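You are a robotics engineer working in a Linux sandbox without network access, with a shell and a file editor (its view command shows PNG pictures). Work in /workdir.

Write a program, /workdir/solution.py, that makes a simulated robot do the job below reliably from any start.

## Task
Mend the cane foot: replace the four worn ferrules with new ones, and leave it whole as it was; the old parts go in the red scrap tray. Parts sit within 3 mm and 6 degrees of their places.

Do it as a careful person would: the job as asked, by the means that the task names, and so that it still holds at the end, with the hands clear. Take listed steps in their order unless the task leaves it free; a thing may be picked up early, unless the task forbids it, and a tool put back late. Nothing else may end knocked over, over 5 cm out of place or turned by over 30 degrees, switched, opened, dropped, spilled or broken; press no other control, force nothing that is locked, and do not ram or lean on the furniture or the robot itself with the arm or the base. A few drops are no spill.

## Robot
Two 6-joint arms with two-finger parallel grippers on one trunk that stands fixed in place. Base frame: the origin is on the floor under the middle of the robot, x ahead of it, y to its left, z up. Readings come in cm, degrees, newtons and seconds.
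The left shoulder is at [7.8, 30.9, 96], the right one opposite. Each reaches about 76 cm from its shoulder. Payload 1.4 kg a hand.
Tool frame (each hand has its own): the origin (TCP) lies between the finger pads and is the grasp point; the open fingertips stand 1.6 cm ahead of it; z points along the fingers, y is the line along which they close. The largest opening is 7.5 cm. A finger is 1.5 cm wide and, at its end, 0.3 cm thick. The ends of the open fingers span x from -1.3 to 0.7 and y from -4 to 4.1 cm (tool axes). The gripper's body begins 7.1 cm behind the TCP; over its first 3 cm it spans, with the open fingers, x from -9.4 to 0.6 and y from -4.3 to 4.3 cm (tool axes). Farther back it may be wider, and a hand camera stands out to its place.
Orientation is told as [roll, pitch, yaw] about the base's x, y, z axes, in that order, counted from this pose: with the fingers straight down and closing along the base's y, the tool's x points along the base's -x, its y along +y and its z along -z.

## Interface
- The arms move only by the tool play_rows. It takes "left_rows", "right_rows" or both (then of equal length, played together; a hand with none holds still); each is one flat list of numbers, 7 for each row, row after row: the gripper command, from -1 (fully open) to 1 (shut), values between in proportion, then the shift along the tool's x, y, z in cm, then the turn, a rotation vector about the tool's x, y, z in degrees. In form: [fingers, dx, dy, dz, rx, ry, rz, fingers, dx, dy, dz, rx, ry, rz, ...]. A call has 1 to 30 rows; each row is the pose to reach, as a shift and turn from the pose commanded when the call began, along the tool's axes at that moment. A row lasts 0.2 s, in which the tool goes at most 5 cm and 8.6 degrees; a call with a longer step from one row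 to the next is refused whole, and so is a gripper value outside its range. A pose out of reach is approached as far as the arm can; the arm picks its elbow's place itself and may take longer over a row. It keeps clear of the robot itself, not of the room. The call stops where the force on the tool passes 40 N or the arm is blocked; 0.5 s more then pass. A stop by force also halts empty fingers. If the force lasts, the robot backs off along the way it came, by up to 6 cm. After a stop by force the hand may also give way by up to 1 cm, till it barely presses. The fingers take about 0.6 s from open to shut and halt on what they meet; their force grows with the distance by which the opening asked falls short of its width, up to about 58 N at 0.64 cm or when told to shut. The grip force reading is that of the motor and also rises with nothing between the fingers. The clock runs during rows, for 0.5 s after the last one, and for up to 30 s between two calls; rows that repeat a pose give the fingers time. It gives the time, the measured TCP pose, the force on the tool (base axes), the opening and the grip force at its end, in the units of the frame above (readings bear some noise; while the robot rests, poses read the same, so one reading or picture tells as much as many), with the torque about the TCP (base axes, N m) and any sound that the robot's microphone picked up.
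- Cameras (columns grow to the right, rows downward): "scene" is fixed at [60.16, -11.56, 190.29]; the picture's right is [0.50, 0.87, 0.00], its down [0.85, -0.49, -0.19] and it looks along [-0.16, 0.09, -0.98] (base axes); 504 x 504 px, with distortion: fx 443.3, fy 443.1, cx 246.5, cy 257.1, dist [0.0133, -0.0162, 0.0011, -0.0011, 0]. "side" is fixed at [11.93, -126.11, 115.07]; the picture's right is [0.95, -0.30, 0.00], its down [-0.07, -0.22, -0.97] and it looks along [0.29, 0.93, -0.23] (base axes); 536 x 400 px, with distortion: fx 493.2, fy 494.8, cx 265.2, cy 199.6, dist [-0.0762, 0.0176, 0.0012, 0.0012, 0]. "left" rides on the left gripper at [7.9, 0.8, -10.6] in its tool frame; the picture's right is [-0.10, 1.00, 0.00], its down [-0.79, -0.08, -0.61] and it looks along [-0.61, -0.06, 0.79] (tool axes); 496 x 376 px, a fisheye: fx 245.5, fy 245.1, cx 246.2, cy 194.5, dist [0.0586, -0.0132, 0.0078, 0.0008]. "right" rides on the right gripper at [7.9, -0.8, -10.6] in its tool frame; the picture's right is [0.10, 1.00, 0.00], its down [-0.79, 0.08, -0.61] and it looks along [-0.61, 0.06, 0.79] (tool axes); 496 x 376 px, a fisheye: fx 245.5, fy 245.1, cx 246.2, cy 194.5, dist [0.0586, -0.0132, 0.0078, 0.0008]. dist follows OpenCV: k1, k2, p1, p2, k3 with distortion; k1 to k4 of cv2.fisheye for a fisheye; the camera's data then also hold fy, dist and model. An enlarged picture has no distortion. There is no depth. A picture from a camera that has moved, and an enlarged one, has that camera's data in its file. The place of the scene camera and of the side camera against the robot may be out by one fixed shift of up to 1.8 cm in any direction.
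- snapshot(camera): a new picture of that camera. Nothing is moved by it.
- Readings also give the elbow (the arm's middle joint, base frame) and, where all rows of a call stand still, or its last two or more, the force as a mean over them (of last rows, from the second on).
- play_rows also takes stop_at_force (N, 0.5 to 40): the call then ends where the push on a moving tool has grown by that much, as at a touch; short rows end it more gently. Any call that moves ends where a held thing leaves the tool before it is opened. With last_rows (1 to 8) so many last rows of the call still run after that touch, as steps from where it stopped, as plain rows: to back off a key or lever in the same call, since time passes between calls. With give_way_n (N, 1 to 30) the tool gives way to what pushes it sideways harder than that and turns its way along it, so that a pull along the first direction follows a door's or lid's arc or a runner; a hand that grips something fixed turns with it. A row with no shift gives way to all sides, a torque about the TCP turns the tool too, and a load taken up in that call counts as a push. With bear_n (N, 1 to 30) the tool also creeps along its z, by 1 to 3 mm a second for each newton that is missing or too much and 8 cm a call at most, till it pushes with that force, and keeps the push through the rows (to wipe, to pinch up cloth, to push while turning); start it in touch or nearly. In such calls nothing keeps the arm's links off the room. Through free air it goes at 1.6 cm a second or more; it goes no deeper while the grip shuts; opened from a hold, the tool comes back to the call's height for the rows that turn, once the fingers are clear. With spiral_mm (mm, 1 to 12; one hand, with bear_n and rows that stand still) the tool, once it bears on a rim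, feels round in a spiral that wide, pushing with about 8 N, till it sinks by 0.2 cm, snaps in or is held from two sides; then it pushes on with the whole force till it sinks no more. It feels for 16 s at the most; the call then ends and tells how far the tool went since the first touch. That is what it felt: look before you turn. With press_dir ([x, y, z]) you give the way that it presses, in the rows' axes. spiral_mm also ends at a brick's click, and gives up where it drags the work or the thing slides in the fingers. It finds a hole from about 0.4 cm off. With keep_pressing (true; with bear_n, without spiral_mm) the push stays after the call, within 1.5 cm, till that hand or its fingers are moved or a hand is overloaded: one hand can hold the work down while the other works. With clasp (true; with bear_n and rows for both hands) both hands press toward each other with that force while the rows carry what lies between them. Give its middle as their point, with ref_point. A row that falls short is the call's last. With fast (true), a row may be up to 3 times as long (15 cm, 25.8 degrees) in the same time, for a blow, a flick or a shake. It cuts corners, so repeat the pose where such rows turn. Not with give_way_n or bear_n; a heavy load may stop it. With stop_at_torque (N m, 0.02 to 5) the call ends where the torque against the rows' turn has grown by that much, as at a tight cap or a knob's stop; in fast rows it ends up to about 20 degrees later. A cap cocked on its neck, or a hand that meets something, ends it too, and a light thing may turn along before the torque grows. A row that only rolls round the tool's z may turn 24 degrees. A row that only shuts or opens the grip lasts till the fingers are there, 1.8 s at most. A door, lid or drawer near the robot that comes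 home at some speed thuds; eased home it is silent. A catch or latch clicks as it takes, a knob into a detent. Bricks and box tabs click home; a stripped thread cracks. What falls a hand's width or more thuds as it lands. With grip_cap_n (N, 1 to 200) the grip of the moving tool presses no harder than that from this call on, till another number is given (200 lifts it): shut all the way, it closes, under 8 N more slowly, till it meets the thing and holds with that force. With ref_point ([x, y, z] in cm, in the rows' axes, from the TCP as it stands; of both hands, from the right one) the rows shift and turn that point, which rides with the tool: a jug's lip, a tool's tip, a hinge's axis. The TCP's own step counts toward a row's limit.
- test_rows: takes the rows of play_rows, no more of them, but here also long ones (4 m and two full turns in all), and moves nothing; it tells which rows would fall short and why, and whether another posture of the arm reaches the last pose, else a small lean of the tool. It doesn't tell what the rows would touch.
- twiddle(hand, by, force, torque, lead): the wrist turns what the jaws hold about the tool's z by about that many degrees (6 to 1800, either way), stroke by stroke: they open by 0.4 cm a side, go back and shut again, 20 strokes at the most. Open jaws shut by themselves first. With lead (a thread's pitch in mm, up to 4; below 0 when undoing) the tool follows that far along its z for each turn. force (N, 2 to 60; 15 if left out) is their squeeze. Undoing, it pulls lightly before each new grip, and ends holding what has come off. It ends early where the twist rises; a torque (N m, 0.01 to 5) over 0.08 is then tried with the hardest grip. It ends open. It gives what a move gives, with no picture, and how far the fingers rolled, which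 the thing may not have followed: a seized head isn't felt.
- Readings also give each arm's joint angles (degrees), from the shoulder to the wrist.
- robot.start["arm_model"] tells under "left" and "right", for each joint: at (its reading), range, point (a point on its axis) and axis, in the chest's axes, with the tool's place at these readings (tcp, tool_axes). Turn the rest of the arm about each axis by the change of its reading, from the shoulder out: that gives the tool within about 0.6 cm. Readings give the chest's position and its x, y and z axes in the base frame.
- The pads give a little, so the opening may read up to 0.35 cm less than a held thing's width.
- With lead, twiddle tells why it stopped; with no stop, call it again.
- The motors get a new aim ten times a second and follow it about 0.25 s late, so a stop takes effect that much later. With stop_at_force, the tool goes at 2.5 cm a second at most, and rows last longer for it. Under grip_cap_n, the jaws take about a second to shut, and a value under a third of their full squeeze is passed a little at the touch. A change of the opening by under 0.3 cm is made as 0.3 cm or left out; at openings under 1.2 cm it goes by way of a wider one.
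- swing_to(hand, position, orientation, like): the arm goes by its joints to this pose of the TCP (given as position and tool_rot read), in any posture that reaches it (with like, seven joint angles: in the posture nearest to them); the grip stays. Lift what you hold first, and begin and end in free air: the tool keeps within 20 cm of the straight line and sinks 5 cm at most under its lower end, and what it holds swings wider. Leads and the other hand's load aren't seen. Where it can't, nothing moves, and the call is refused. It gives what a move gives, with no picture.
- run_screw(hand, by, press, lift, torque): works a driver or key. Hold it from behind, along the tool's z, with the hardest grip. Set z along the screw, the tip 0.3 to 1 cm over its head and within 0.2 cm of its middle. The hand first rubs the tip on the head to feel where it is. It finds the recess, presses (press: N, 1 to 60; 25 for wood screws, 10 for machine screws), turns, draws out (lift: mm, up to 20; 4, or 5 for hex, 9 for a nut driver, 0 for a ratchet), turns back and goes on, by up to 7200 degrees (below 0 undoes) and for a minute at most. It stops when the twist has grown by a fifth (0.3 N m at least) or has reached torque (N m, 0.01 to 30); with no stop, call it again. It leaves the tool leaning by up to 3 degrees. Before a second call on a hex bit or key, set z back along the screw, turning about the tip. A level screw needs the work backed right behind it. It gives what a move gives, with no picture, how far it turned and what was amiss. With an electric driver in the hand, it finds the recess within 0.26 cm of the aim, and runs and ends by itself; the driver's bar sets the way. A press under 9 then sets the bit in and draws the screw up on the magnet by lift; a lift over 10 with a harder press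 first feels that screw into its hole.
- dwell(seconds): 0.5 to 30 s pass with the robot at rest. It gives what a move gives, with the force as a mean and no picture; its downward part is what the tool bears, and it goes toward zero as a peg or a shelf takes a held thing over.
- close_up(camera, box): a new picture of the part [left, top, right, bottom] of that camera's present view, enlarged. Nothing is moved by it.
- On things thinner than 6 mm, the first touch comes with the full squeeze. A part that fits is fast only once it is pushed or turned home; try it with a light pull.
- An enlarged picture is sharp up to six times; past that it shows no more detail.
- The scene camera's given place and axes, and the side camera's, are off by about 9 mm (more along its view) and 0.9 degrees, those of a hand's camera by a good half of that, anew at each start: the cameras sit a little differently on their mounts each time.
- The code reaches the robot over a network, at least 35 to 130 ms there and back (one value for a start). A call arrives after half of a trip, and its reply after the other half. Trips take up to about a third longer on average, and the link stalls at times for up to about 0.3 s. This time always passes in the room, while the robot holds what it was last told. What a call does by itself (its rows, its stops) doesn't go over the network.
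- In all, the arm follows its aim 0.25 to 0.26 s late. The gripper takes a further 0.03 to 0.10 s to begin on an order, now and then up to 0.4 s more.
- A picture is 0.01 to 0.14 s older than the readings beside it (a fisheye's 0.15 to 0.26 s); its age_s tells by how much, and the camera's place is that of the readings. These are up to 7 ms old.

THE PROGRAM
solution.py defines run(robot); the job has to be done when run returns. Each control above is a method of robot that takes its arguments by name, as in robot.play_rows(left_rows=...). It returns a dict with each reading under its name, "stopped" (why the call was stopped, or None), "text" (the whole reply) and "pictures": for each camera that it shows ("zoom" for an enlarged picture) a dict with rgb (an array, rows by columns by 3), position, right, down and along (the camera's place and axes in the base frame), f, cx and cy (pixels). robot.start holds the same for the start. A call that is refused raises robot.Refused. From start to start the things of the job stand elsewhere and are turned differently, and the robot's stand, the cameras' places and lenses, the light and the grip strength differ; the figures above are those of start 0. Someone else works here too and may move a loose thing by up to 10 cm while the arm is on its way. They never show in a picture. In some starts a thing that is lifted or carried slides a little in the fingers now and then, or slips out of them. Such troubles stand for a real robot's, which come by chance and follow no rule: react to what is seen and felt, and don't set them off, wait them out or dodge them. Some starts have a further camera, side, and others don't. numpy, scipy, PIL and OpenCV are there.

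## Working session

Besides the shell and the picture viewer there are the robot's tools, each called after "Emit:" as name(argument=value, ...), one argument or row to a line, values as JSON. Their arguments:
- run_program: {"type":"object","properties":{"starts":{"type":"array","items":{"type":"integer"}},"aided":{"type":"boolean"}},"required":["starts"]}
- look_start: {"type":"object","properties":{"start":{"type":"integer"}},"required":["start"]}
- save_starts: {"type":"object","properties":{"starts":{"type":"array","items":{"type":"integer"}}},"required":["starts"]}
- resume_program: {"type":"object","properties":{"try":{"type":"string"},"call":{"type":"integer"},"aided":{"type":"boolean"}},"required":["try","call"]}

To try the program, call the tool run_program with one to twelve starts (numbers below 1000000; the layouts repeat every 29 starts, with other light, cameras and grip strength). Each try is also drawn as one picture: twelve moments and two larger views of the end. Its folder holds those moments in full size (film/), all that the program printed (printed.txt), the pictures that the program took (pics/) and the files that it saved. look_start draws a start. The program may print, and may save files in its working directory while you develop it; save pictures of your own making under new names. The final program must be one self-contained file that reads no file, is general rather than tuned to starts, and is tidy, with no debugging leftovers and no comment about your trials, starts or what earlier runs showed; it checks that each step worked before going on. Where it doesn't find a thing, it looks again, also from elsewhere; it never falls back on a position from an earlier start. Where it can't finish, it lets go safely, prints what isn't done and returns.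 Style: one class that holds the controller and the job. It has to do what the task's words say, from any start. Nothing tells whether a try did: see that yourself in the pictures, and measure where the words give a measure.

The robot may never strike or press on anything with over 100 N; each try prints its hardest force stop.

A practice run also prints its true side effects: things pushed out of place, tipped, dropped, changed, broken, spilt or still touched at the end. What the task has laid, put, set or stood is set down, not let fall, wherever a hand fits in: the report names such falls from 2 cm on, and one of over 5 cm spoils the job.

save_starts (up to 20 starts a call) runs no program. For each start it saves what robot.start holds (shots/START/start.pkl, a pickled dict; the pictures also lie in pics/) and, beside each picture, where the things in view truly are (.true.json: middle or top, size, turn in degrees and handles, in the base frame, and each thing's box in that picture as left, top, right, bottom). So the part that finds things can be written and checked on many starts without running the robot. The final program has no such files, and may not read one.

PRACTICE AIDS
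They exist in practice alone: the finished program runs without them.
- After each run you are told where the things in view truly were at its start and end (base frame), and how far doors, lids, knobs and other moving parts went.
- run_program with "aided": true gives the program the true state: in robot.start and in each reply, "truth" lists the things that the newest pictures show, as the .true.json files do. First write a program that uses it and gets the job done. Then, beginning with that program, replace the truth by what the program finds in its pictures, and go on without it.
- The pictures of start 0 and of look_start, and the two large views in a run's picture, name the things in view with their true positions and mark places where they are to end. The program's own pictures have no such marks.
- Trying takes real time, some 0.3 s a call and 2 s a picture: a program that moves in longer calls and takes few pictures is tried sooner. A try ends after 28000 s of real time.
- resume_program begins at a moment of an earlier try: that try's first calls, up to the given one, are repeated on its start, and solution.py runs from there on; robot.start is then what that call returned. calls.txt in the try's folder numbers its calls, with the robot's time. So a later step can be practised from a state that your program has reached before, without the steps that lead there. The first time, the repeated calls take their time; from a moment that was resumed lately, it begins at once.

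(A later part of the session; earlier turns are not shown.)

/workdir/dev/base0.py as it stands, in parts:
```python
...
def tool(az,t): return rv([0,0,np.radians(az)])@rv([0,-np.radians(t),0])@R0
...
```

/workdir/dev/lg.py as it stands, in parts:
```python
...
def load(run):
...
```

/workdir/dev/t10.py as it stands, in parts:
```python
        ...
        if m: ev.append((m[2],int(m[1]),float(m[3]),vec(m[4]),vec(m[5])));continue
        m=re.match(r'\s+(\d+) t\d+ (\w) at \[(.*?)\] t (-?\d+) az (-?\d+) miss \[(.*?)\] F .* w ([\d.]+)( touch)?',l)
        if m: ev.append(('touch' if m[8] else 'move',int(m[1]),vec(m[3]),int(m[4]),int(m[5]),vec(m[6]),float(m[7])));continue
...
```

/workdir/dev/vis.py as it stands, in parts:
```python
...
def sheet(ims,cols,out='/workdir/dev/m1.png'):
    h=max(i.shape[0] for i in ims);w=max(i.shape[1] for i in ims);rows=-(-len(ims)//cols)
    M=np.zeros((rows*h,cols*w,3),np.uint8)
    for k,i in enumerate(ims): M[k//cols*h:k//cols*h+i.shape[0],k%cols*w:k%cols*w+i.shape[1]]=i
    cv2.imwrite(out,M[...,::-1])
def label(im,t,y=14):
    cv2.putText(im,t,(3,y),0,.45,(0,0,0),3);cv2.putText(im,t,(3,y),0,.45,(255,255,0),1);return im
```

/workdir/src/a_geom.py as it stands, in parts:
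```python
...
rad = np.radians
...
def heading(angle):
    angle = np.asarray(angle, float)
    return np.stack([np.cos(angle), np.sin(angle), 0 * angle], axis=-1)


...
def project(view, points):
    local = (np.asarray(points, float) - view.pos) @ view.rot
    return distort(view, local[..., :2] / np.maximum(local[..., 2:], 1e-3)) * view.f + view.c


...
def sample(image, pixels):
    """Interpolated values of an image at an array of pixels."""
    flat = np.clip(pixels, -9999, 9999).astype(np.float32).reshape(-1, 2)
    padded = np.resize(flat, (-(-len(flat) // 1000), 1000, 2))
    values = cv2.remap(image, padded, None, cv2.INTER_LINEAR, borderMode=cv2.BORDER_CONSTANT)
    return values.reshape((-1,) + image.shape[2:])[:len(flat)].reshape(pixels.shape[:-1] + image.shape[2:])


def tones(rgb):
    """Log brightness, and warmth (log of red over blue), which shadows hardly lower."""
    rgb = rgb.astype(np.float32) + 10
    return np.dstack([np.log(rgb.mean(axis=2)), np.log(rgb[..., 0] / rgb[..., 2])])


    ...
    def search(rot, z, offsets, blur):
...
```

View /workdir/dev/m1.png

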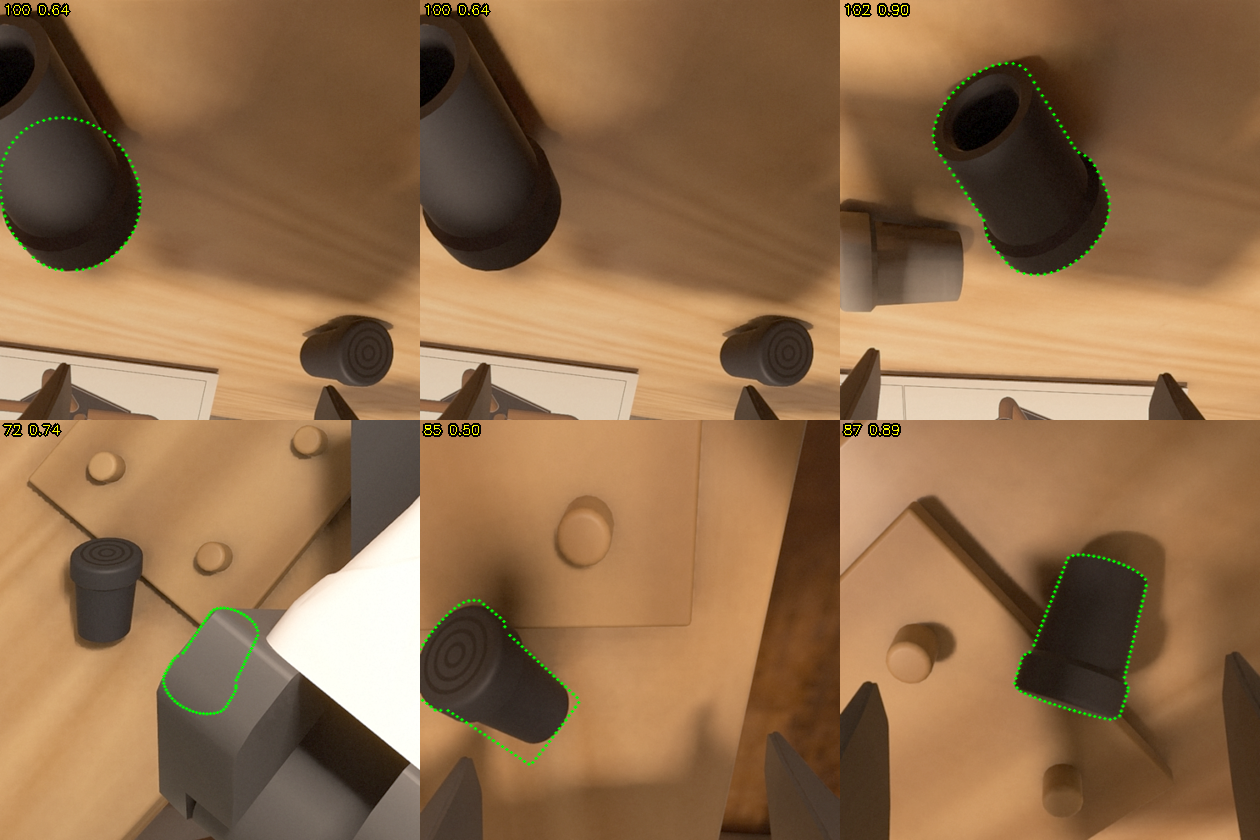

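```bash
cd /workdir && cat > dev/t11.py <<'E'
# press statistics
import re,sys,glob,numpy as np
def vec(s): return np.array([float(x) for x in s.split()])
for f in sorted(sum((glob.glob(f'/workdir/runs/{r}_start*/trace.txt') for r in sys.argv[1:]),[])):
    L=open(f).read().split('\n'); worn={}
    for i,l in enumerate(L):
        m=re.match(r'seize #(\d+) t\d+ \[(.*?)\]',l)
        if not m: continue
        key=tuple(vec(m[2]).round(0)[:2]); press=L[i-1].startswith('press')
        j=i+1
        while not re.match(r'\s+fit#',L[j]) and j<i+5: j+=1
        g=re.search(r'ferrule ([\d.]+) at \[(.*?)\] d \[(.*?)\] axis \[(.*?)\]',L[j])
        if not g: continue
        if not press: worn[key]=vec(g[4]); continue
        k=j+1; out=[];snap=None
        while k<len(L) and L[k].startswith(' '):
            if 'snap' in L[k] and snap is None: snap=len(out)
            h=re.search(r'at \[(.*?)\].*miss \[(.*?)\] F \[(.*?)\]',L[k])
            if h and 'touch' in L[k]: out.append(vec(h[1])[2])
            k+=1
        d=np.degrees(vec(g[4])-worn.get(key,0))[:2]
        print(f.split('/')[3],m[1],key and [int(x) for x in key],'score',g[1],'d',vec(g[3]).round(2),'tilt',d.round(0),'snap at',None if snap is None else snap-1,'dz',(np.array(out[1:])-out[0]).round(1) if out else '')
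E
python dev/t11.py 026 035 | cut -c1-190
```

```text
026_start29 95 [43, -31] score 0.74 d [-0.34 -0.02  0.07] tilt [1. 0.] snap at 1 dz [-0.1 -0.1]
026_start29 135 [43, -14] score 0.91 d [-0.43 -0.11  0.14] tilt [1. 1.] snap at 1 dz [-0.1 -0.1]
026_start29 177 [55, -32] score 0.90 d [ 0.28 -0.01 -0.01] tilt [1. 0.] snap at 1 dz [-0.1 -0.1]
026_start29 219 [55, -15] score 0.89 d [-0.29  0.03  0.09] tilt [1. 1.] snap at 1 dz [-0.2 -0.2]
026_start30 102 [43, -21] score 0.68 d [ 0.15  0.07 -0.07] tilt [0. 1.] snap at 2 dz [-0.3 -0.  -0.2]
026_start30 146 [43, -4] score 0.93 d [-0.12 -0.04  0.2 ] tilt [0. 0.] snap at 1 dz [-0.2 -0. ]
026_start30 189 [55, -21] score 0.89 d [0.02 0.31 0.04] tilt [1. 0.] snap at 1 dz [-0.3 -0.1]
026_start30 243 [55, -4] score 0.81 d [-0.36 -0.01  0.02] tilt [1. 1.] snap at 1 dz [-0.3 -0. ]
026_start31 98 [43, -32] score 0.86 d [ 0.11 -0.09 -0.02] tilt [0. 0.] snap at 1 dz [-0.1 -0.1]
026_start31 143 [43, -15] score 0.92 d [ 0.14 -0.07  0.06] tilt [1. 0.] snap at 1 dz [-0.1 -0. ]
026_start31 186 [55, -32] score 0.82 d [ 0.5  -0.04  0.15] tilt [-1.  0.] snap at 1 dz [-0.2 -0.1]
026_start31 231 [55, -15] score 0.90 d [-0.61 -0.05  0.03] tilt [1. 1.] snap at 1 dz [-0.2 -0. ]
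026_start33 146 [41, 20] score 0.51 d [ 0.51 -0.09  0.1 ] tilt [-1.  1.] snap at 1 dz [-0.1 -0.1]
026_start33 179 [49, 29] score 0.95 d [-0.39 -0.06  0.11] tilt [1. 0.] snap at 1 dz [-0.1 -0.1]
026_start33 214 [53, 8] score 0.95 d [-0.53  0.4   0.02] tilt [ 2. -1.] snap at None dz 
026_start33 226 [53, 8] score 0.95 d [ 0.07 -0.06  0.15] tilt [1. 0.] snap at 1 dz [-0.2 -0.2]
026_start33 258 [61, 17] score 0.96 d [-0.42  0.23 -0.08] tilt [1. 0.] snap at 1 dz [-0.2 -0.2]
026_start41 98 [43, -32] score 0.60 d [-0.02 -0.04  0.11] tilt [1. 1.] snap at 1 dz [-0.1 -0.1]
026_start41 138 [43, -15] score 0.92 d [-0.21 -0.14  0.11] tilt [1. 0.] snap at 1 dz [-0.1 -0.1]
026_start41 211 [55, -32] score 0.93 d [-0.06 -0.25  0.1 ] tilt [0. 0.] snap at 1 dz [-0.1 -0.1]
026_start41 256 [55, -15] score 0.89 d [-0.5  -0.15  0.08] tilt [1. 1.] snap at 1 dz [-0.1 -0.1]
026_start43 102 [43, -32] score 0.88 d [-0.39 -0.07  0.12] tilt [0. 1.] snap at 1 dz [-0.2 -0. ]
026_start43 144 [43, -15] score 0.92 d [-0.24 -0.13  0.17] tilt [1. 1.] snap at 2 dz [-0.1  0.1 -0. ]
026_start43 189 [55, -32] score 0.90 d [-0.48 -0.11 -0.06] tilt [ 1. -0.] snap at 1 dz [-0.2 -0. ]
026_start43 233 [55, -15] score 0.85 d [-0.32  0.01  0.03] tilt [1. 1.] snap at 1 dz [-0.3 -0. ]
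026_start44 430 [40, 13] score 0.89 d [-0.1  -0.15  0.07] tilt [ 0. -1.] snap at 1 dz [-0.2 -0.2]
026_start44 687 [49, 22] score 0.92 d [ 0.08 -0.05 -0.01] tilt [1. 0.] snap at 1 dz [-0.1 -0.1]
026_start44 835 [52, 1] score 0.89 d [-0.08  0.01  0.01] tilt [-1.  0.] snap at 1 dz [-0.2 -0.1]
026_start45 102 [43, -26] score 0.67 d [-0.16  0.01 -0.18] tilt [2. 1.] snap at 1 dz [-0.1 -0.1]
026_start45 142 [43, -9] score 0.92 d [-0.24 -0.26  0.13] tilt [1. 0.] snap at 1 dz [-0.3 -0.2]
026_start45 182 [55, -26] score 0.90 d [-0.14  0.23 -0.01] tilt [1. 1.] snap at 1 dz [-0.2 -0. ]
026_start45 227 [55, -9] score 0.89 d [-0.29 -0.03 -0.  ] tilt [1. 0.] snap at 1 dz [-0.2 -0. ]
026_start47 128 [42, -32] score 0.70 d [ 0.17 -0.09  0.  ] tilt [0. 0.] snap at 2 dz [-0.1 -0.1 -0.2]
026_start47 177 [43, -15] score 0.91 d [-0.39 -0.09  0.11] tilt [1. 0.] snap at 1 dz [-0.2 -0.3]
026_start47 228 [54, -32] score 0.92 d [-0.19 -0.04  0.03] tilt [1. 1.] snap at 1 dz [-0.3 -0.3]
026_start47 268 [55, -15] score 0.60 d [-0.42 -0.13 -0.21] tilt [1. 1.] snap at 2 dz [-0.1  0.  -0.1]
026_start50 92 [38, -21] score 0.56 d [ 0.07 -0.07  0.06] tilt [0. 0.] snap at 1 dz [-0.1 -0.1]
026_start50 133 [38, -4] score 0.93 d [-0.32 -0.2   0.12] tilt [1. 0.] snap at 1 dz [-0.1 -0.1]
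026_start50 179 [50, -21] score 0.90 d [0.46 0.31 1.92] tilt [5. 3.] snap at None dz [-0.2 -0.1 -0.2 -1.5 -0.6  2.7]
026_start50 227 [50, -21] score 0.93 d [-0.07  0.19  0.13] tilt [0. 1.] snap at 1 dz [-0.2 -0.1]
026_start50 268 [50, -4] score 0.89 d [-0.5  -0.1   0.03] tilt [1. 1.] snap at 2 dz [-0.2  0.1 -0.1]
026_start54 104 [43, -26] score 0.69 d [ 0.29 -0.11  0.01] tilt [1. 0.] snap at 1 dz [-0.1 -0.1]
026_start54 153 [43, -9] score 0.92 d [0.32 0.05 0.33] tilt [ 0. -1.] snap at 1 dz [-0.1 -0.1]
026_start54 244 [55, -27] score 0.90 d [ 0.39  0.04 -0.02] tilt [0. 0.] snap at 1 dz [-0.2 -0.1]
026_start54 288 [55, -10] score 0.89 d [-0.56 -0.17 -0.05] tilt [1. 0.] snap at 1 dz [-0.2 -0.1]
026_start57 115 [38, -40] score 0.71 d [ 0.15 -0.12  0.08] tilt [0. 1.] snap at 1 dz [-0.3 -0.2]
026_start57 146 [38, -57] score 0.92 d [-0.12  0.21  0.02] tilt [0. 0.] snap at 1 dz [-0.2 -0.1]
026_start57 175 [50, -40] score 0.92 d [-0.04 -0.2   0.02] tilt [0. 0.] snap at 1 dz [-0.2 -0.1]
026_start57 217 [50, -57] score 0.91 d [-0.13  0.49  0.11] tilt [-1.  0.] snap at 1 dz [-0.3 -0.1]
035_start102 262 [41, 13] score 0.89 d [ 0.58 -0.2  -0.05] tilt [0. 0.] snap at 1 dz [-0.1 -0.1]
035_start102 329 [49, 21] score 0.92 d [-0.25  0.22  0.04] tilt [1. 0.] snap at 1 dz [-0.1 -0.1]
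035_start102 360 [53, 1] score 0.90 d [-0.12  0.   -0.02] tilt [-1.  0.] snap at 1 dz [-0.2 -0.1]
035_start102 396 [61, 10] score 0.96 d [-0.31  0.02 -0.14] tilt [ 1. -1.] snap at 1 dz [-0.2 -0.1]
035_start131 202 [40, 13] score 0.88 d [0.1  0.1  0.05] tilt [0. 1.] snap at 1 dz [-0.  -0.1]
035_start131 241 [49, 21] score 0.92 d [ 0.06 -0.08  0.08] tilt [0. 0.] snap at 1 dz [-0.2 -0.2]
035_start131 331 [52, 1] score 0.91 d [ 0.16 -0.14  0.07] tilt [-1. -1.] snap at 2 dz [-0.2  0.  -0.1]
035_start61 99 [43, -31] score 0.83 d [-0.09 -0.07  0.08] tilt [ 0. -1.] snap at 2 dz [-0.1  0.1 -0. ]
035_start61 140 [43, -14] score 0.91 d [-0.24 -0.19  1.86] tilt [7. 3.] snap at None dz [-0.2 -0.1 -0.2 -1.3 -0.6  2. ]
035_start61 185 [43, -14] score 0.91 d [-0.34 -0.39  0.09] tilt [1. 0.] snap at 1 dz [-0.1 -0.1]
035_start61 241 [55, -32] score 0.90 d [ 0.32 -0.23  0.07] tilt [ 0. -1.] snap at 1 dz [-0.2 -0. ]
035_start61 285 [55, -15] score 0.77 d [-0.39 -0.16 -0.01] tilt [2. 1.] snap at 1 dz [-0.2 -0.1]
035_start62 136 [41, 20] score 0.44 d [-0.01  0.13  0.12] tilt [-1.  1.] snap at None dz 
035_start62 152 [41, 20] score 0.86 d [ 0.14 -0.24  0.07] tilt [0. 0.] snap at 1 dz [-0.1 -0.1]
035_start62 181 [49, 29] score 0.81 d [-0.06  0.04  0.11] tilt [ 1. -1.] snap at 1 dz [-0.2 -0.2]
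035_start62 342 [52, 8] score 0.95 d [-0.05  0.23  0.06] tilt [1. 0.] snap at 1 dz [-0.2 -0.2]
035_start63 104 [43, -21] score 0.65 d [-0.01  0.02  0.07] tilt [-1.  0.] snap at 1 dz [-0.1 -0.1]
035_start63 146 [43, -4] score 0.93 d [-0.44  0.02  0.07] tilt [1. 1.] snap at 1 dz [-0.1 -0.1]
035_start63 186 [55, -21] score 0.91 d [-0.31  0.2   0.09] tilt [0. 0.] snap at 1 dz [-0.2 -0.1]
035_start63 230 [55, -4] score 0.90 d [-0.39 -0.06  0.04] tilt [1. 0.] snap at 1 dz [-0.3 -0.2]
035_start64 135 [43, -32] score 0.70 d [ 0.18 -0.08 -0.09] tilt [0. 0.] snap at 1 dz [-0.2 -0.1]
035_start64 187 [43, -15] score 0.89 d [ 0.15 -0.24  0.06] tilt [-7.  0.] snap at 2 dz [-0.2 -0.1 -0.2]
035_start64 232 [55, -32] score 0.90 d [-0.01 -0.22 -0.08] tilt [1. 0.] snap at 1 dz [-0.2 -0.1]
035_start64 275 [55, -15] score 0.80 d [-0.32 -0.03 -0.05] tilt [ 1. -1.] snap at 2 dz [-0.2  0.  -0.1]
035_start65 90 [43, -31] score 0.89 d [-0.13 -0.09  0.05] tilt [ 0. -1.] snap at 1 dz [-0.1 -0.1]
035_start65 130 [43, -14] score 0.92 d [-0.23 -0.22  1.89] tilt [7. 2.] snap at None dz [-0.3 -0.2 -0.3 -1.5 -0.7  2.1]
035_start65 179 [43, -14] score 0.93 d [-0.43 -0.37  0.06] tilt [1. 1.] snap at 1 dz [-0.1 -0.1]
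035_start65 223 [55, -31] score 0.90 d [-0.13 -0.14 -0.02] tilt [ 1. -1.] snap at 1 dz [-0.2 -0. ]
035_start65 266 [55, -14] score 0.73 d [-0.33 -0.04 -0.03] tilt [2. 1.] snap at 1 dz [-0.2 -0.1]
035_start66 97 [43, -31] score 0.91 d [ 0.17 -0.07  0.07] tilt [-1.  0.] snap at 2 dz [-0.1  0.  -0.1]
035_start66 141 [43, -14] score 0.94 d [-0.43 -0.05  0.15] tilt [1. 0.] snap at 1 dz [-0.2 -0.1]
035_start66 184 [55, -31] score 0.92 d [ 0.32 -0.37  0.18] tilt [-2.  0.] snap at 1 dz [-0.3 -0.2]
035_start66 224 [55, -14] score 0.91 d [-0.42 -0.07  0.05] tilt [2. 1.] snap at 1 dz [-0.2 -0.1]
035_start70 106 [43, -32] score 0.60 d [0.06 0.05 0.03] tilt [0. 0.] snap at 1 dz [-0.1 -0.1]
035_start70 149 [43, -15] score 0.91 d [-0.43 -0.33  0.09] tilt [1. 0.] snap at 1 dz [-0.1 -0.1]
035_start70 200 [55, -32] score 0.92 d [-0.31 -0.24 -0.03] tilt [ 0. -1.] snap at 1 dz [-0.2 -0.1]
035_start70 240 [55, -15] score 0.90 d [-0.68 -0.16 -0.03] tilt [2. 1.] snap at 1 dz [-0.1 -0.1]
035_start73 179 [40, 13] score 0.85 d [ 0.21 -0.17  0.01] tilt [1. 0.] snap at 1 dz [-0.1 -0.1]
035_start73 206 [49, 21] score 0.94 d [0.59 0.04 0.11] tilt [-1.  0.] snap at 1 dz [-0.4 -0.4]
035_start73 247 [52, 1] score 0.89 d [-0.16  0.11  0.  ] tilt [ 1. -1.] snap at 1 dz [-0.2 -0.1]
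035_start73 275 [61, 10] score 0.98 d [-0.18 -0.03  0.06] tilt [0. 0.] snap at 2 dz [-0.3 -0.  -0.2]
035_start86 117 [38, -40] score 0.73 d [-0.12 -0.01  0.11] tilt [0. 0.] snap at 1 dz [-0.1 -0.1]
035_start86 146 [39, -57] score 0.92 d [-0.09  0.07 -0.02] tilt [ 1. -1.] snap at 1 dz [-0.2 -0. ]
035_start86 170 [50, -40] score 0.92 d [-0.29 -0.08  0.06] tilt [ 1. -0.] snap at 1 dz [-0.2 -0. ]
035_start86 215 [51, -57] score 0.91 d [-0.04  0.42  0.07] tilt [0. 0.] snap at 2 dz [-0.2  0.  -0.1]
035_start91 243 [41, 20] score 0.52 d [-0.09  0.08  0.03] tilt [1. 0.] snap at 1 dz [-0.1 -0.1]
035_start91 291 [49, 29] score 0.89 d [-0.16 -0.13  0.19] tilt [1. 1.] snap at 1 dz [-0.1 -0.1]
035_start91 318 [53, 8] score 0.94 d [-0.24  0.23  0.01] tilt [ 1. -1.] snap at 1 dz [-0.2 -0. ]
035_start91 349 [61, 16] score 0.95 d [-0.11 -0.06  0.04] tilt [-1.  0.] snap at 1 dz [-0.2 -0.1]
```

```bash
cd /workdir && cat > dev/t12.py <<'E'
# hand-camera sightings of loose ferrules
import sys,glob,re
sys.path.insert(0,'/workdir/dev')
from lg import *
np.set_printoptions(suppress=True,precision=2,linewidth=200)
for d in sorted(sum((glob.glob(f'/workdir/runs/{r}_start*') for r in sys.argv[1:]),[])):
    run=d.split('/')[-1]
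    try: V,F,P=load(run)
    except Exception as e: print(run,e); continue
    T=open(d+'/trace.txt').read().split('\n')
    for f in F:
        if f.kind=='ferrule' and 'rots' not in f.args and f.n in V and V[f.n].camera!='scene' and f.args['spread'][2]==0.7:
            v=V[f.n]; ways=heading(rad(np.arange(0,360,15))); light=tones(v.rgb)[...,0]
            own,around=(sample(light,project(v,f.pos+r*ways)) for r in (0.8,2.8))
            i=next(k for k,l in enumerate(T) if f'loose#{f.n} ' in l)
            nxt=next((l for l in T[i+1:i+7] if 'touch' in l or not l.startswith(' ')),'')
            m=re.search(r'miss \[(.*?)\] F \[(.*?)\]',nxt)
            w=next((re.search(r' w ([\d.]+)',l)[1] for l in T[T.index(nxt,i)+1:][:1] if ' w ' in l),'') if m else ''
            tilt=np.degrees(np.arcsin(-v.tool[1][2,0]))
            print(run,f.n,v.camera[0],f.args['shade'],f'{f.score:.2f} t{tilt:.0f} az{f.axis[2]:.2f}','d',f.pos-f.args['pos'],f'own {np.median(own):.2f} rel {np.median(own)-np.percentile(around,60):.2f}',*((f'missz {m[1].split()[2]} Fz{m[2].split(",")[2]} w {w}',) if m else (nxt[:40],)))
E
python dev/t12.py 026 035 > /tmp/sight.txt; wc -l /tmp/sight.txt; grep grey /tmp/sight.txt; echo; grep black /tmp/sight.txt | awk '{for(i=1;i<=NF;i++) if($i=="rel") print $(i+1), $5, $1, $2}' | sort -n | tail -12
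```

```text
223 /tmp/sight.txt
026_start44 150 l grey 0.40 t1 az0.13 d [-4.25  0.51 -0.62] own 3.77 rel -0.61 Trouble: a ferrule is not where it was s
026_start44 151 l grey 0.60 t1 az0.12 d [-5.66 -0.07 -1.75] own 3.57 rel -0.69 Trouble: a ferrule is not where it was s
026_start44 220 l grey 0.44 t1 az0.16 d [-2.56 -0.93  0.86] own 3.78 rel -0.37 Trouble: a ferrule is not where it was s
026_start44 221 l grey 0.51 t1 az0.14 d [-2.51 -1.    0.89] own 3.79 rel -0.38 Trouble: a ferrule is not where it was s
026_start44 281 l grey 0.25 t24 az0.11 d [-1.92 -0.09  0.04] own 4.74 rel -0.02 Trouble: a ferrule is not where it was s
026_start44 282 l grey 0.45 t24 az0.14 d [-6.89 -2.27 -0.99] own 4.48 rel 0.34 Trouble: a ferrule is not where it was s
026_start44 347 l grey 0.40 t50 az-0.16 d [ 1.86 -2.19  2.04] own 5.43 rel 0.04 Trouble: a ferrule is not where it was s
026_start44 348 l grey 0.53 t50 az0.16 d [ 2.31 -3.43  1.4 ] own 5.46 rel 0.02 Trouble: a ferrule is not where it was s
026_start44 568 l grey 0.44 t48 az0.12 d [ 2.05 -2.36  1.79] own 5.46 rel 0.03 Trouble: a ferrule is not where it was s
026_start44 569 l grey 0.56 t48 az0.15 d [ 1.59 -3.34  1.7 ] own 5.47 rel 0.05 Trouble: a ferrule is not where it was s
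026_start44 757 l grey 0.44 t47 az0.15 d [ 2.26 -2.38  1.73] own 5.46 rel 0.07 Trouble: a ferrule is not where it was s
026_start44 758 l grey 0.54 t47 az0.16 d [ 2.12 -3.38  1.61] own 5.39 rel 0.01 Trouble: a ferrule is not where it was s
035_start102 109 r grey 0.84 t46 az0.52 d [-0.16  0.91  0.03] own 3.54 rel -0.96 plan_pick #109 t171 [36.95 16.54 75.92]
035_start102 111 r grey 0.79 t47 az0.13 d [-0.04 -0.35  0.28] own 3.68 rel -0.93 plan_pick #111 t176 [36.91 16.19 76.2 ]
035_start102 113 r grey 0.79 t48 az0.15 d [-0.33 -0.23 -0.2 ] own 3.61 rel -1.13 missz -0.08 Fz 2.8 w 2.96
035_start102 149 r grey 0.86 t46 az1.00 d [-0.18  1.01  1.01] own 3.42 rel -1.29 missz 0.08 Fz 3.1 w 2.94
035_start131 78 r grey 0.89 t52 az1.00 d [0.14 0.35 0.73] own 3.87 rel -1.15 missz 0.15 Fz 2.1 w 2.96
035_start131 100 r grey 0.64 t51 az0.16 d [ 3.36 -2.53  0.33] own 3.61 rel 0.10 plan_pick #100 t192 [37.72 26.14 76.2 ]
035_start131 102 r grey 0.90 t45 az0.16 d [-0.66 -3.01 -0.15] own 3.15 rel -0.93 plan_pick #102 t201 [37.07 23.13 76.04]
035_start131 104 r grey 0.92 t43 az0.18 d [-0.22  0.31 -0.03] own 3.21 rel -0.88 missz 0.1 Fz 1.6 w 2.96
035_start131 123 l grey 0.82 t38 az0.14 d [-0.04 -0.44 -0.32] own 4.34 rel -0.57 missz -0.11 Fz 2.1 w 3.02
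035_start131 140 r grey 0.76 t44 az0.15 d [0.26 0.71 0.75] own 4.19 rel -0.46 missz 0.74 Fz 2.1 w 2.99
035_start131 160 r grey 0.68 t35 az0.15 d [0.22 0.72 0.71] own 4.18 rel -0.08 missz 0.53 Fz 3.0 w 2.99
035_start64 86 r grey 0.68 t44 az0.14 d [0.65 1.57 0.98] own 4.24 rel -0.25 missz 0.36 Fz 2.4 w 3.79
035_start73 97 r grey 0.72 t52 az1.00 d [0.49 0.82 1.05] own 3.36 rel -0.89 missz -0.13 Fz 2.9 w 2.96
035_start73 127 r grey 0.66 t29 az1.00 d [-0.04  0.58  0.78] own 3.95 rel -0.08 plan_pick #127 t204 [29.8  22.26 76.77]
035_start73 129 r grey 0.66 t29 az1.00 d [-0.01 -0.06  0.12] own 3.95 rel -0.11 missz 0.19 Fz 2.9 w 2.92
035_start91 85 l grey 0.50 t6 az-0.30 d [2.2  3.01 0.88] own 3.42 rel -1.21 plan_pick #85 t132 [ 8.64 55.71 76.95]
035_start91 87 l grey 0.89 t-7 az0.48 d [-0.    1.05 -0.63] own 3.13 rel -1.46 plan_pick #87 t144 [ 8.64 56.76 76.32]
035_start91 89 l grey 0.94 t11 az0.48 d [-0.45 -0.61 -0.22] own 3.78 rel -0.78 missz -0.03 Fz 3.5 w 2.95
035_start91 122 l grey 0.27 t-1 az0.12 d [-2.87 -0.11  0.37] own 4.75 rel -0.16 Trouble: a ferrule is not where it was s
035_start91 123 l grey 0.23 t-1 az-1.00 d [-1.91  9.12  0.77] own 3.87 rel -0.66 Trouble: a ferrule is not where it was s
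035_start91 147 l grey 0.27 t-1 az0.14 d [-2.83 -0.26  0.31] own 4.63 rel -0.19 Trouble: a ferrule is not where it was s
035_start91 148 l grey 0.00 t-1 az0.14 d [0. 0. 0.] own 4.93 rel 0.01 Trouble: a ferrule is not where it was s
035_start91 172 l grey 0.24 t-3 az0.14 d [-1.08 -2.31  0.3 ] own 4.77 rel 0.06 Trouble: a ferrule is not where it was s
035_start91 173 l grey 0.17 t-3 az-1.00 d [-1.89  8.58  0.7 ] own 3.79 rel -0.68 Trouble: a ferrule is not where it was s

-0.73 0.82 026_start50 67
-0.73 0.88 026_start43 201
-0.72 0.81 035_start66 153
-0.70 0.60 035_start63 199
-0.70 0.79 035_start70 67
-0.69 0.80 026_start57 88
-0.68 0.81 026_start54 165
-0.65 0.87 026_start45 154
-0.62 0.58 035_start61 197
-0.61 0.75 026_start45 74
-0.47 0.78 026_start54 73
-0.07 0.82 035_start65 235
```

```bash
cd /workdir && sleep 45; python - <<'E'
import re,numpy as np
R=[]
for l in open('/tmp/sight.txt'):
    m=re.match(r'(\S+) (\d+) (\w) (\w+) ([\d.-]+) t(-?\d+) az([\d.-]+) d \[(.*?)\].*missz (\S+) Fz (\S+) w ?(\S*)',l)
    if m: R.append((m[1],int(m[2]),m[3],float(m[5]),int(m[6]),float(m[7]),float(m[8].split()[2]),float(m[9]),float(m[10]),m[11]))
print(len(R))
dz=np.array([r[6] for r in R]);t=np.array([r[4] for r in R]);fz=np.array([r[8] for r in R]);mz=np.array([r[7] for r in R])
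for a,b in ((-60,-25),(-25,-5),(-5,15),(15,35),(35,70)):
    s=(t>=a)&(t<b); print(a,b,s.sum(),'dz',np.percentile(dz[s],[0,10,50,90,100]).round(2),'Fz',np.percentile(fz[s],[50,90,100]).round(1),'miss',np.percentile(mz[s],[10,50,90,100]).round(2))
for r in R:
    if r[8]>6 or r[7]>0.5 or abs(r[6])>0.9: print(r)
E
```

```text
191
-60 -25 93 dz [-1.4  -0.85 -0.17  0.36  0.85] Fz [ 3.1  4.5 25.7] miss [-0.13  0.04  0.34  0.87]
-25 -5 16 dz [-0.72 -0.51  0.18  0.5   0.93] Fz [3.2 9.5 9.7] miss [-0.08  0.45  1.88  3.42]
-5 15 20 dz [-0.49 -0.27 -0.06 -0.02  0.34] Fz [3.  3.5 3.7] miss [-0.09 -0.    0.08  0.15]
15 35 40 dz [-0.81 -0.53 -0.06  0.41  0.94] Fz [2.8 3.5 3.6] miss [-0.15  0.    0.21  0.75]
35 70 22 dz [-0.53 -0.36  0.26  1.05  1.2 ] Fz [3.  3.6 4.3] miss [-0.11  0.08  0.64  0.81]
('026_start29', 69, 'l', 0.85, 47, 0.12, 0.91, 0.07, 3.6, '2.69')
('026_start33', 70, 'l', 0.89, -22, 0.17, -0.69, 3.42, 3.6, '')
('026_start33', 192, 'l', 0.85, -11, 0.5, 0.58, 0.59, 3.3, '2.95')
('026_start41', 110, 'l', 0.59, 45, 0.09, 1.2, -0.09, 3.0, '3.77')
('026_start44', 819, 'l', 0.79, -16, 0.1, 0.93, -0.08, 3.3, '2.98')
('026_start47', 190, 'l', 0.59, 37, 0.17, 0.08, 0.81, 2.9, '3.76')
('026_start47', 203, 'r', 0.91, -33, 0.17, -0.37, 0.33, 6.9, '3.04')
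('026_start50', 156, 'r', 0.85, -22, 0.11, 0.24, 0.62, 3.2, '2.96')
('026_start54', 269, 'r', 0.8, -27, 0.2, -0.04, 0.65, 4.0, '2.92')
('035_start102', 149, 'r', 0.86, 46, 1.0, 1.01, 0.08, 3.1, '2.94')
('035_start131', 140, 'r', 0.76, 44, 0.15, 0.75, 0.74, 2.1, '2.99')
('035_start131', 160, 'r', 0.68, 35, 0.15, 0.71, 0.53, 3.0, '2.99')
('035_start62', 74, 'l', 0.82, -37, 0.1, -1.36, 0.68, 25.6, '')
('035_start62', 193, 'l', 0.8, -36, 0.09, -1.4, 0.87, 25.7, '')
('035_start62', 251, 'l', 0.73, -13, 0.17, 0.28, 0.58, 9.3, '')
('035_start63', 199, 'l', 0.6, 29, 0.1, 0.94, 0.75, 2.8, '3.83')
('035_start64', 86, 'r', 0.68, 44, 0.14, 0.98, 0.36, 2.4, '3.79')
('035_start65', 204, 'r', 0.76, -31, 0.14, -0.17, 0.72, 2.5, '2.96')
('035_start66', 78, 'r', 0.78, -32, 0.22, -0.93, -0.1, 3.8, '3.02')
('035_start66', 123, 'r', 0.77, -32, 0.22, -1.05, -0.0, 2.5, '2.95')
('035_start66', 166, 'r', 0.82, -32, 0.23, -1.12, 0.09, 5.5, '2.99')
('035_start70', 118, 'l', 0.57, 45, 0.1, 1.06, 0.65, 3.1, '4.02')
('035_start73', 97, 'r', 0.72, 52, 1.0, 1.05, -0.13, 2.9, '2.96')
('035_start86', 86, 'r', 0.81, -32, 0.2, -0.91, 0.06, 2.7, '')
('035_start91', 197, 'l', 0.81, -16, 0.14, 0.13, 2.1, 5.7, '')
('035_start91', 227, 'l', 0.75, -36, 0.2, -1.01, 0.21, 3.2, '2.95')
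('035_start91', 255, 'l', 0.77, -10, 0.18, 0.13, 0.65, 9.7, '3.02')
('035_start91', 329, 'l', 0.84, -16, 0.34, -0.26, 1.66, 9.7, '2.99')
```

```bash
cd /workdir && cat > dev/t13.py <<'E'
# survey fits (score>0.6): score and paleness, with place
import sys,glob,re
sys.path.insert(0,'/workdir/dev')
from lg import *
R=[]
for d in sorted(sum((glob.glob(f'/workdir/runs/{r}_start*') for r in sys.argv[1:]),[])):
    run=d.split('/')[-1]
    V,F,P=load(run)
    for f in F:
        if f.kind=='ferrule' and 'rots' not in f.args and f.n in V and f.args['spread'][2]==0.4 and f.score>0.6:
            v=V[f.n]; ways=heading(rad(np.arange(0,360,15))); light=tones(v.rgb)[...,0]
            own,around=(sample(light,project(v,f.pos+r*ways)) for r in (0.8,2.8))
            R.append((run,f.n,v.camera,round(f.score,2),round(float(np.median(own)-np.percentile(around,60)),2),f.pos.round(0).tolist()))
import pickle; pickle.dump(R,open('/tmp/surv.pkl','wb'))
S=[r for r in R if r[2]=='scene' and r[3]>0.72]
print(np.histogram([r[4] for r in S],np.arange(-2,1.3,0.1)))
print('borderline',[r for r in S if -0.7<r[4]<-0.3])
print('scores',np.histogram([r[3] for r in R if r[2]=='scene'],np.arange(0.6,1.01,0.02))[0])
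seen=set()
for r in R:
    key=(r[0],r[2],tuple(np.round(np.array(r[5][:2])/3)))
    if (r[3]<0.8 or r[2]!='scene') and key not in seen: print(r)
    seen.add(key)
E
python dev/t13.py 026 035 | cut -c1-1500
```

```text
(array([  0,   0,   0,   0,   0,   0,   2,   4,  13, 116, 142,  28,  33,  37,   7,   7,  15,   9,  14,  25,  60, 109,  68,  65,  18,   0,   0,   0,   0,   0,   0,   0]), array([-2. , -1.9, -1.8, -1.7, -1.6, -1.5, -1.4, -1.3, -1.2, -1.1, -1. , -0.9, -0.8, -0.7, -0.6, -0.5, -0.4, -0.3, -0.2, -0.1,  0. ,  0.1,  0.2,  0.3,  0.4,  0.5,  0.6,  0.7,  0.8,  0.9,  1. ,  1.1,
        1.2]))
borderline [('026_start44', 108, 'scene', 0.81, -0.39, [4.0, 65.0, 75.0]), ('026_start44', 373, 'scene', 0.79, -0.39, [3.0, 66.0, 75.0]), ('026_start44', 451, 'scene', 0.94, -0.62, [42.0, 15.0, 75.0]), ('026_start44', 462, 'scene', 0.94, -0.62, [42.0, 15.0, 75.0]), ('026_start44', 467, 'scene', 0.77, -0.4, [4.0, 65.0, 75.0]), ('026_start44', 472, 'scene', 0.94, -0.63, [42.0, 15.0, 75.0]), ('026_start44', 511, 'scene', 0.94, -0.62, [42.0, 15.0, 75.0]), ('026_start44', 521, 'scene', 0.94, -0.62, [42.0, 15.0, 75.0]), ('026_start44', 527, 'scene', 0.82, -0.38, [3.0, 66.0, 75.0]), ('026_start44', 532, 'scene', 0.94, -0.63, [42.0, 15.0, 75.0]), ('026_start44', 579, 'scene', 0.94, -0.62, [42.0, 15.0, 75.0]), ('026_start44', 591, 'scene', 0.94, -0.62, [42.0, 15.0, 75.0]), ('026_start44', 596, 'scene', 0.79, -0.37, [3.0, 66.0, 75.0]), ('026_start44', 602, 'scene', 0.94, -0.63, [42.0, 15.0, 75.0]), ('026_start44', 705, 'scene', 0.94, -0.62, [42.0, 15.0, 75.0]), ('026_start44', 714, 'scene', 0.94, -0.62, [42.0, 15.0, 75.0]), ('026_start44', 718, 'scene', 0.81, -0.41, [3.0, 65.0, 75.0]), ('026_start44', 723, 'scene', 0.94, -0.63, [42.0, 15.0, 75.0]), ('026_start44', 767, 'scene', 0.94, -0.62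, [42.0, 15.0, 75.0]), ('026_start44', 776, 'scene', 0.94, -0.62, [42.0, 15.0, 75.0]), ('026_start44', 785, 'scene', 0.94, -0.62, [42.0, 15.0, 75.0]), ('035_start102', 52, 'scene', 0.83, -0.32, [13.0, 57.0, 75.0]), ('035_start102', 52, 'scene', 0.74, -0.32, [13.0, 57.0, 75.0]), ('035_start102', 234, '
scores [ 13  15   9   4  10  10   5   8   7  26  24  12  51  32  50  89 172 196  96   4]
('026_start44', 196, 'left', 0.62, -1.14, [54.0, 1.0, 76.0])
('026_start44', 274, 'right', 0.61, -0.01, [64.0, -7.0, 76.0])
('026_start44', 341, 'right', np.float64(0.78), 0.03, [38.0, 52.0, 77.0])
('026_start44', 485, 'left', 0.71, -0.13, [43.0, 2.0, 76.0])
('026_start44', 501, 'right', 0.62, -0.43, [10.0, 65.0, 75.0])
('026_start44', 563, 'right', 0.61, -0.43, [10.0, 64.0, 75.0])
('035_start102', 54, 'scene', 0.7, 0.07, [46.0, 65.0, 75.0])
('035_start102', 183, 'scene', 0.77, 0.27, [71.0, -9.0, 75.0])
('035_start131', 56, 'scene', 0.79, 0.07, [35.0, 29.0, 75.0])
('035_start131', 121, 'scene', 0.79, 0.03, [43.0, 25.0, 75.0])
('035_start131', 359, 'scene', 0.65, 0.1, [-3.0, 53.0, 75.0])
('035_start131', 371, 'scene', 0.62, -0.02, [48.0, -9.0, 76.0])
('035_start131', 376, 'scene', 0.75, -0.4, [6.0, 63.0, 75.0])
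('035_start131', 385, 'scene', 0.66, 0.03, [-4.0, 49.0, 75.0])
('035_start131', 411, 'right', 0.61, -0.01, [38.0, 53.0, 76.0])
('035_start131', 473, 'right', 0.61, 0.0, [42.0, 80.0, 75.0])
('035_start131', 532, 'right', 0.61, 0.0, [40.0, 74.0, 75.0])
('035_start131', 544, 'scene', 0.64, 0.11, [-5.0, 55.0, 75.0])
('035_start131', 584, 'right', 0.61, -0.0, [38.0, 56.0, 75.0])
('035_start131', 670, 'scene', 0.61, 0.0, [-3.0, 50.0, 75.0])
('035_start62', 226, 'left', 0.69, -0.34, [62.0, 38.0, 75.0])
('035_start62', 228, 'left', 0.9, 0.45, [68.0, 30.0, 75.0])
('035_start62', 493, 'left', 0.65, -0.37, [63.0, 37.0, 75.0])
('035_start62', 702, 'left', 0.66, -1.81, [55.0, 3.0, 76.0])
('035_start64', 292, 'scene', 0.63, 0.03, [47.0, 52.0, 76.0])
('035_start70', 65, 'scene', 0.79, 0.24, [52.0, -40.0, 75.0])
('035_start73', 59, 'scene', 0.61, -0.23, [55.0, -10.0, 76.0])
('035_start91', 70, 'scene', np.float64(0.69), -0.6, [17.0, 44.0, 75.0])
('035_start91', 72, 'scene', np.float64(0.74), -0.14, [6.0, 53.0, 75.0])
('035_start91', 158, 'scene', np.float64(0.76), -0.12, [7.0, 52.0, 75.0])
('035_start91', 183, 'scene', np.float64(0.6), 0.01, [16.0, 45.0, 75.0])
```

```bash
cd /workdir && python - <<'E'
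import pickle,numpy as np
R=pickle.load(open('/tmp/surv.pkl','rb'));seen=set()
for r in R:
    key=(r[0],r[2],tuple(np.round(np.array(r[5][:2])/3)))
    if r[3]>0.72 and -0.72<r[4]<-0.15 and key not in seen: print(r); seen.add(key)
E
python dev/lg.py 4 320 035_start102 52 035_start131 376 035_start62 228 026_start44 108 451 341 035_start91 70 158;  grep "^   loose" runs/035_start102/trace.txt | cut -c1-420
```

```text
('026_start44', 108, 'scene', 0.81, -0.39, [4.0, 65.0, 75.0])
('026_start44', 451, 'scene', 0.94, -0.62, [42.0, 15.0, 75.0])
('035_start102', 52, 'scene', 0.83, -0.32, [13.0, 57.0, 75.0])
('035_start131', 117, 'scene', 0.92, -0.65, [69.0, -4.0, 75.0])
('035_start131', 353, 'scene', 0.85, -0.61, [43.0, 13.0, 75.0])
('035_start131', 376, 'scene', 0.75, -0.4, [6.0, 63.0, 75.0])
('035_start73', 95, 'scene', 0.92, -0.24, [30.0, 22.0, 75.0])
('035_start91', 184, 'scene', np.float64(0.74), -0.19, [7.0, 52.0, 75.0])
('035_start91', 210, 'scene', 0.87, -0.66, [51.0, 32.0, 75.0])
   loose [([36.9, 22.4, 75.3], 'new'), ([26.9, 25.7, 75.3], 'new'), ([12.9, 63.6, 75.4], 'new'), ([66.2, 0.1, 75.9], 'worn'), ([63.6, -4.0, 75.9], 'worn'), ([29.6, 39.3, 75.3], 'new')] tray [69.39 -0.74 73.85] board [56.67  6.67 73.85]
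   loose [([36.9, 22.3, 75.3], 'new'), ([26.8, 25.7, 75.3], 'new'), ([12.9, 63.6, 75.4], 'new'), ([31.7, 27.3, 75.9], 'worn'), ([66.2, 0.1, 75.9], 'worn'), ([63.6, -4.0, 75.9], 'worn'), ([37.1, 15.6, 75.4], 'worn'), ([29.6, 39.3, 75.3], 'new')] tray [69.43 -0.59 73.85] board [ 0.67 54.67 73.85]
   loose [([36.9, 22.4, 75.3], 'new'), ([26.8, 25.7, 75.3], 'new'), ([12.9, 63.6, 75.4], 'new'), ([31.7, 27.3, 75.9], 'worn'), ([63.6, -4.0, 75.9], 'worn'), ([66.2, 0.1, 75.9], 'worn'), ([70.9, -4.5, 75.3], 'worn'), ([29.6, 39.3, 75.3], 'new')] tray [69.58 -0.42 73.85] board [57.    6.67 73.85]
   loose [([26.9, 25.7, 75.3], 'new'), ([36.9, 22.3, 75.3], 'new'), ([12.9, 63.6, 75.4], 'new'), ([66.2, 0.1, 75.9], 'worn'), ([63.6, -4.0, 75.9], 'worn'), ([70.9, -4.5, 75.3], 'worn'), ([69.0, -8.1, 75.9], 'worn'), ([29.6, 39.3, 75.3], 'new')] tray [69.42 -0.71 73.85] board [56.67  6.67 73.85]
   loose [([37.4, 26.3, 75.3], 'new'), ([26.8, 25.7, 75.3], 'new'), ([12.9, 63.6, 75.4], 'new'), ([66.2, 0.1, 75.9], 'worn'), ([63.6, -4.0, 75.9], 'worn'), ([70.9, -4.5, 75.3], 'worn'), ([69.0, -8.1, 75.9], 'worn'), ([29.6, 39.3, 75.3], 'new')] tray [69.46 -0.52 73.85] board [56.67  6.67 73.85]
   loose [([26.9, 25.7, 75.3], 'new'), ([12.9, 63.6, 75.4], 'new'), ([66.2, 0.1, 75.9], 'worn'), ([63.6, -4.0, 75.9], 'worn'), ([70.9, -4.5, 75.3], 'worn'), ([69.0, -8.1, 75.9], 'worn'), ([29.6, 39.3, 75.3], 'new')] tray [69.64 -0.58 73.85] board [ 75.   -17.67  73.85]
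   loose [([66.2, 0.1, 75.9], 'worn'), ([63.6, -4.0, 75.9], 'worn'), ([70.7, -4.6, 75.3], 'worn'), ([68.8, -8.2, 75.9], 'worn')] tray [69.43 -0.69 73.85] board [20.33 74.33 73.85]
```

View /workdir/dev/m1.png

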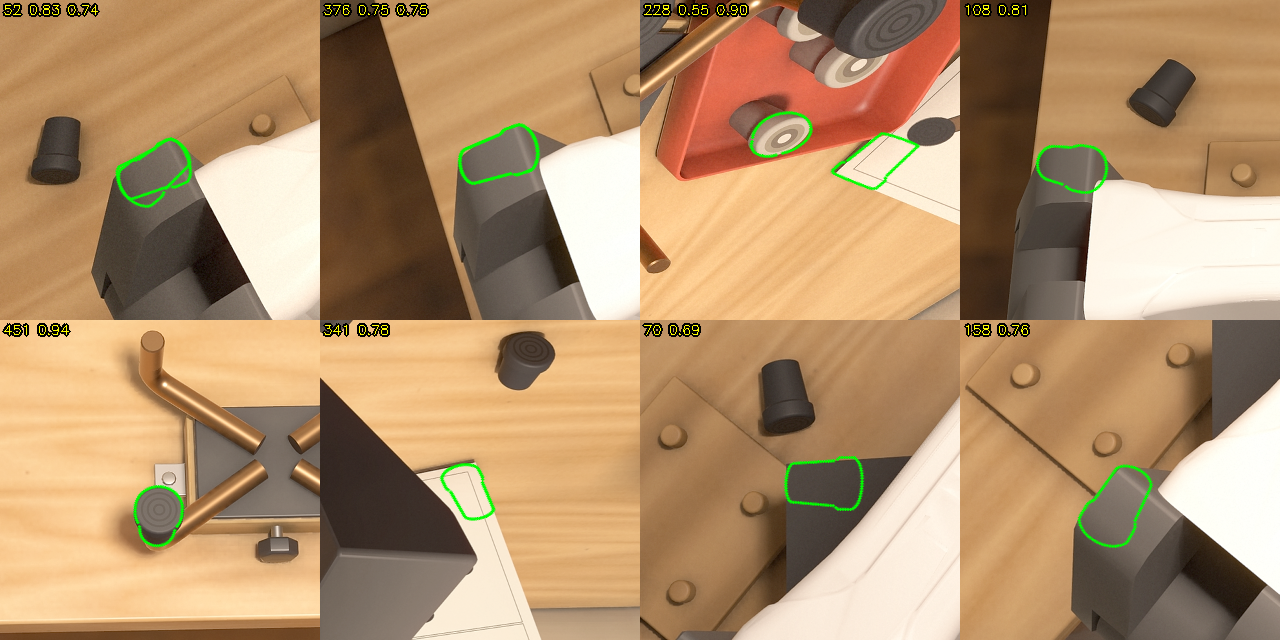

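```bash
cd /workdir && cat > /tmp/ov.py <<'E'
import sys
sys.path.insert(0,'/workdir/dev')
from lg import *
import pickle
ims=[]
for run,n in (('035_start91',72),('035_start102',52),('035_start131',376),('026_start44',108),('035_start70',66),('035_start86',69)):
    V,F,P=load(run)
    k=max(m for m in V if m<n and V[m].camera=='scene' and V[m].model=='radial')
    v=V[k]; im=v.rgb.copy()
    cs,_=cv2.findContours(v.hidden.astype(np.uint8),cv2.RETR_LIST,cv2.CHAIN_APPROX_NONE)
    im=cv2.resize(im,None,fx=1,fy=1); cv2.drawContours(im,cs,-1,(0,255,0),1)
    ims.append(label(cv2.resize(im,(560,560)),f'{run} {k}'))
sheet(ims,3)
E
python /tmp/ov.py
```

```text
(no output)
```

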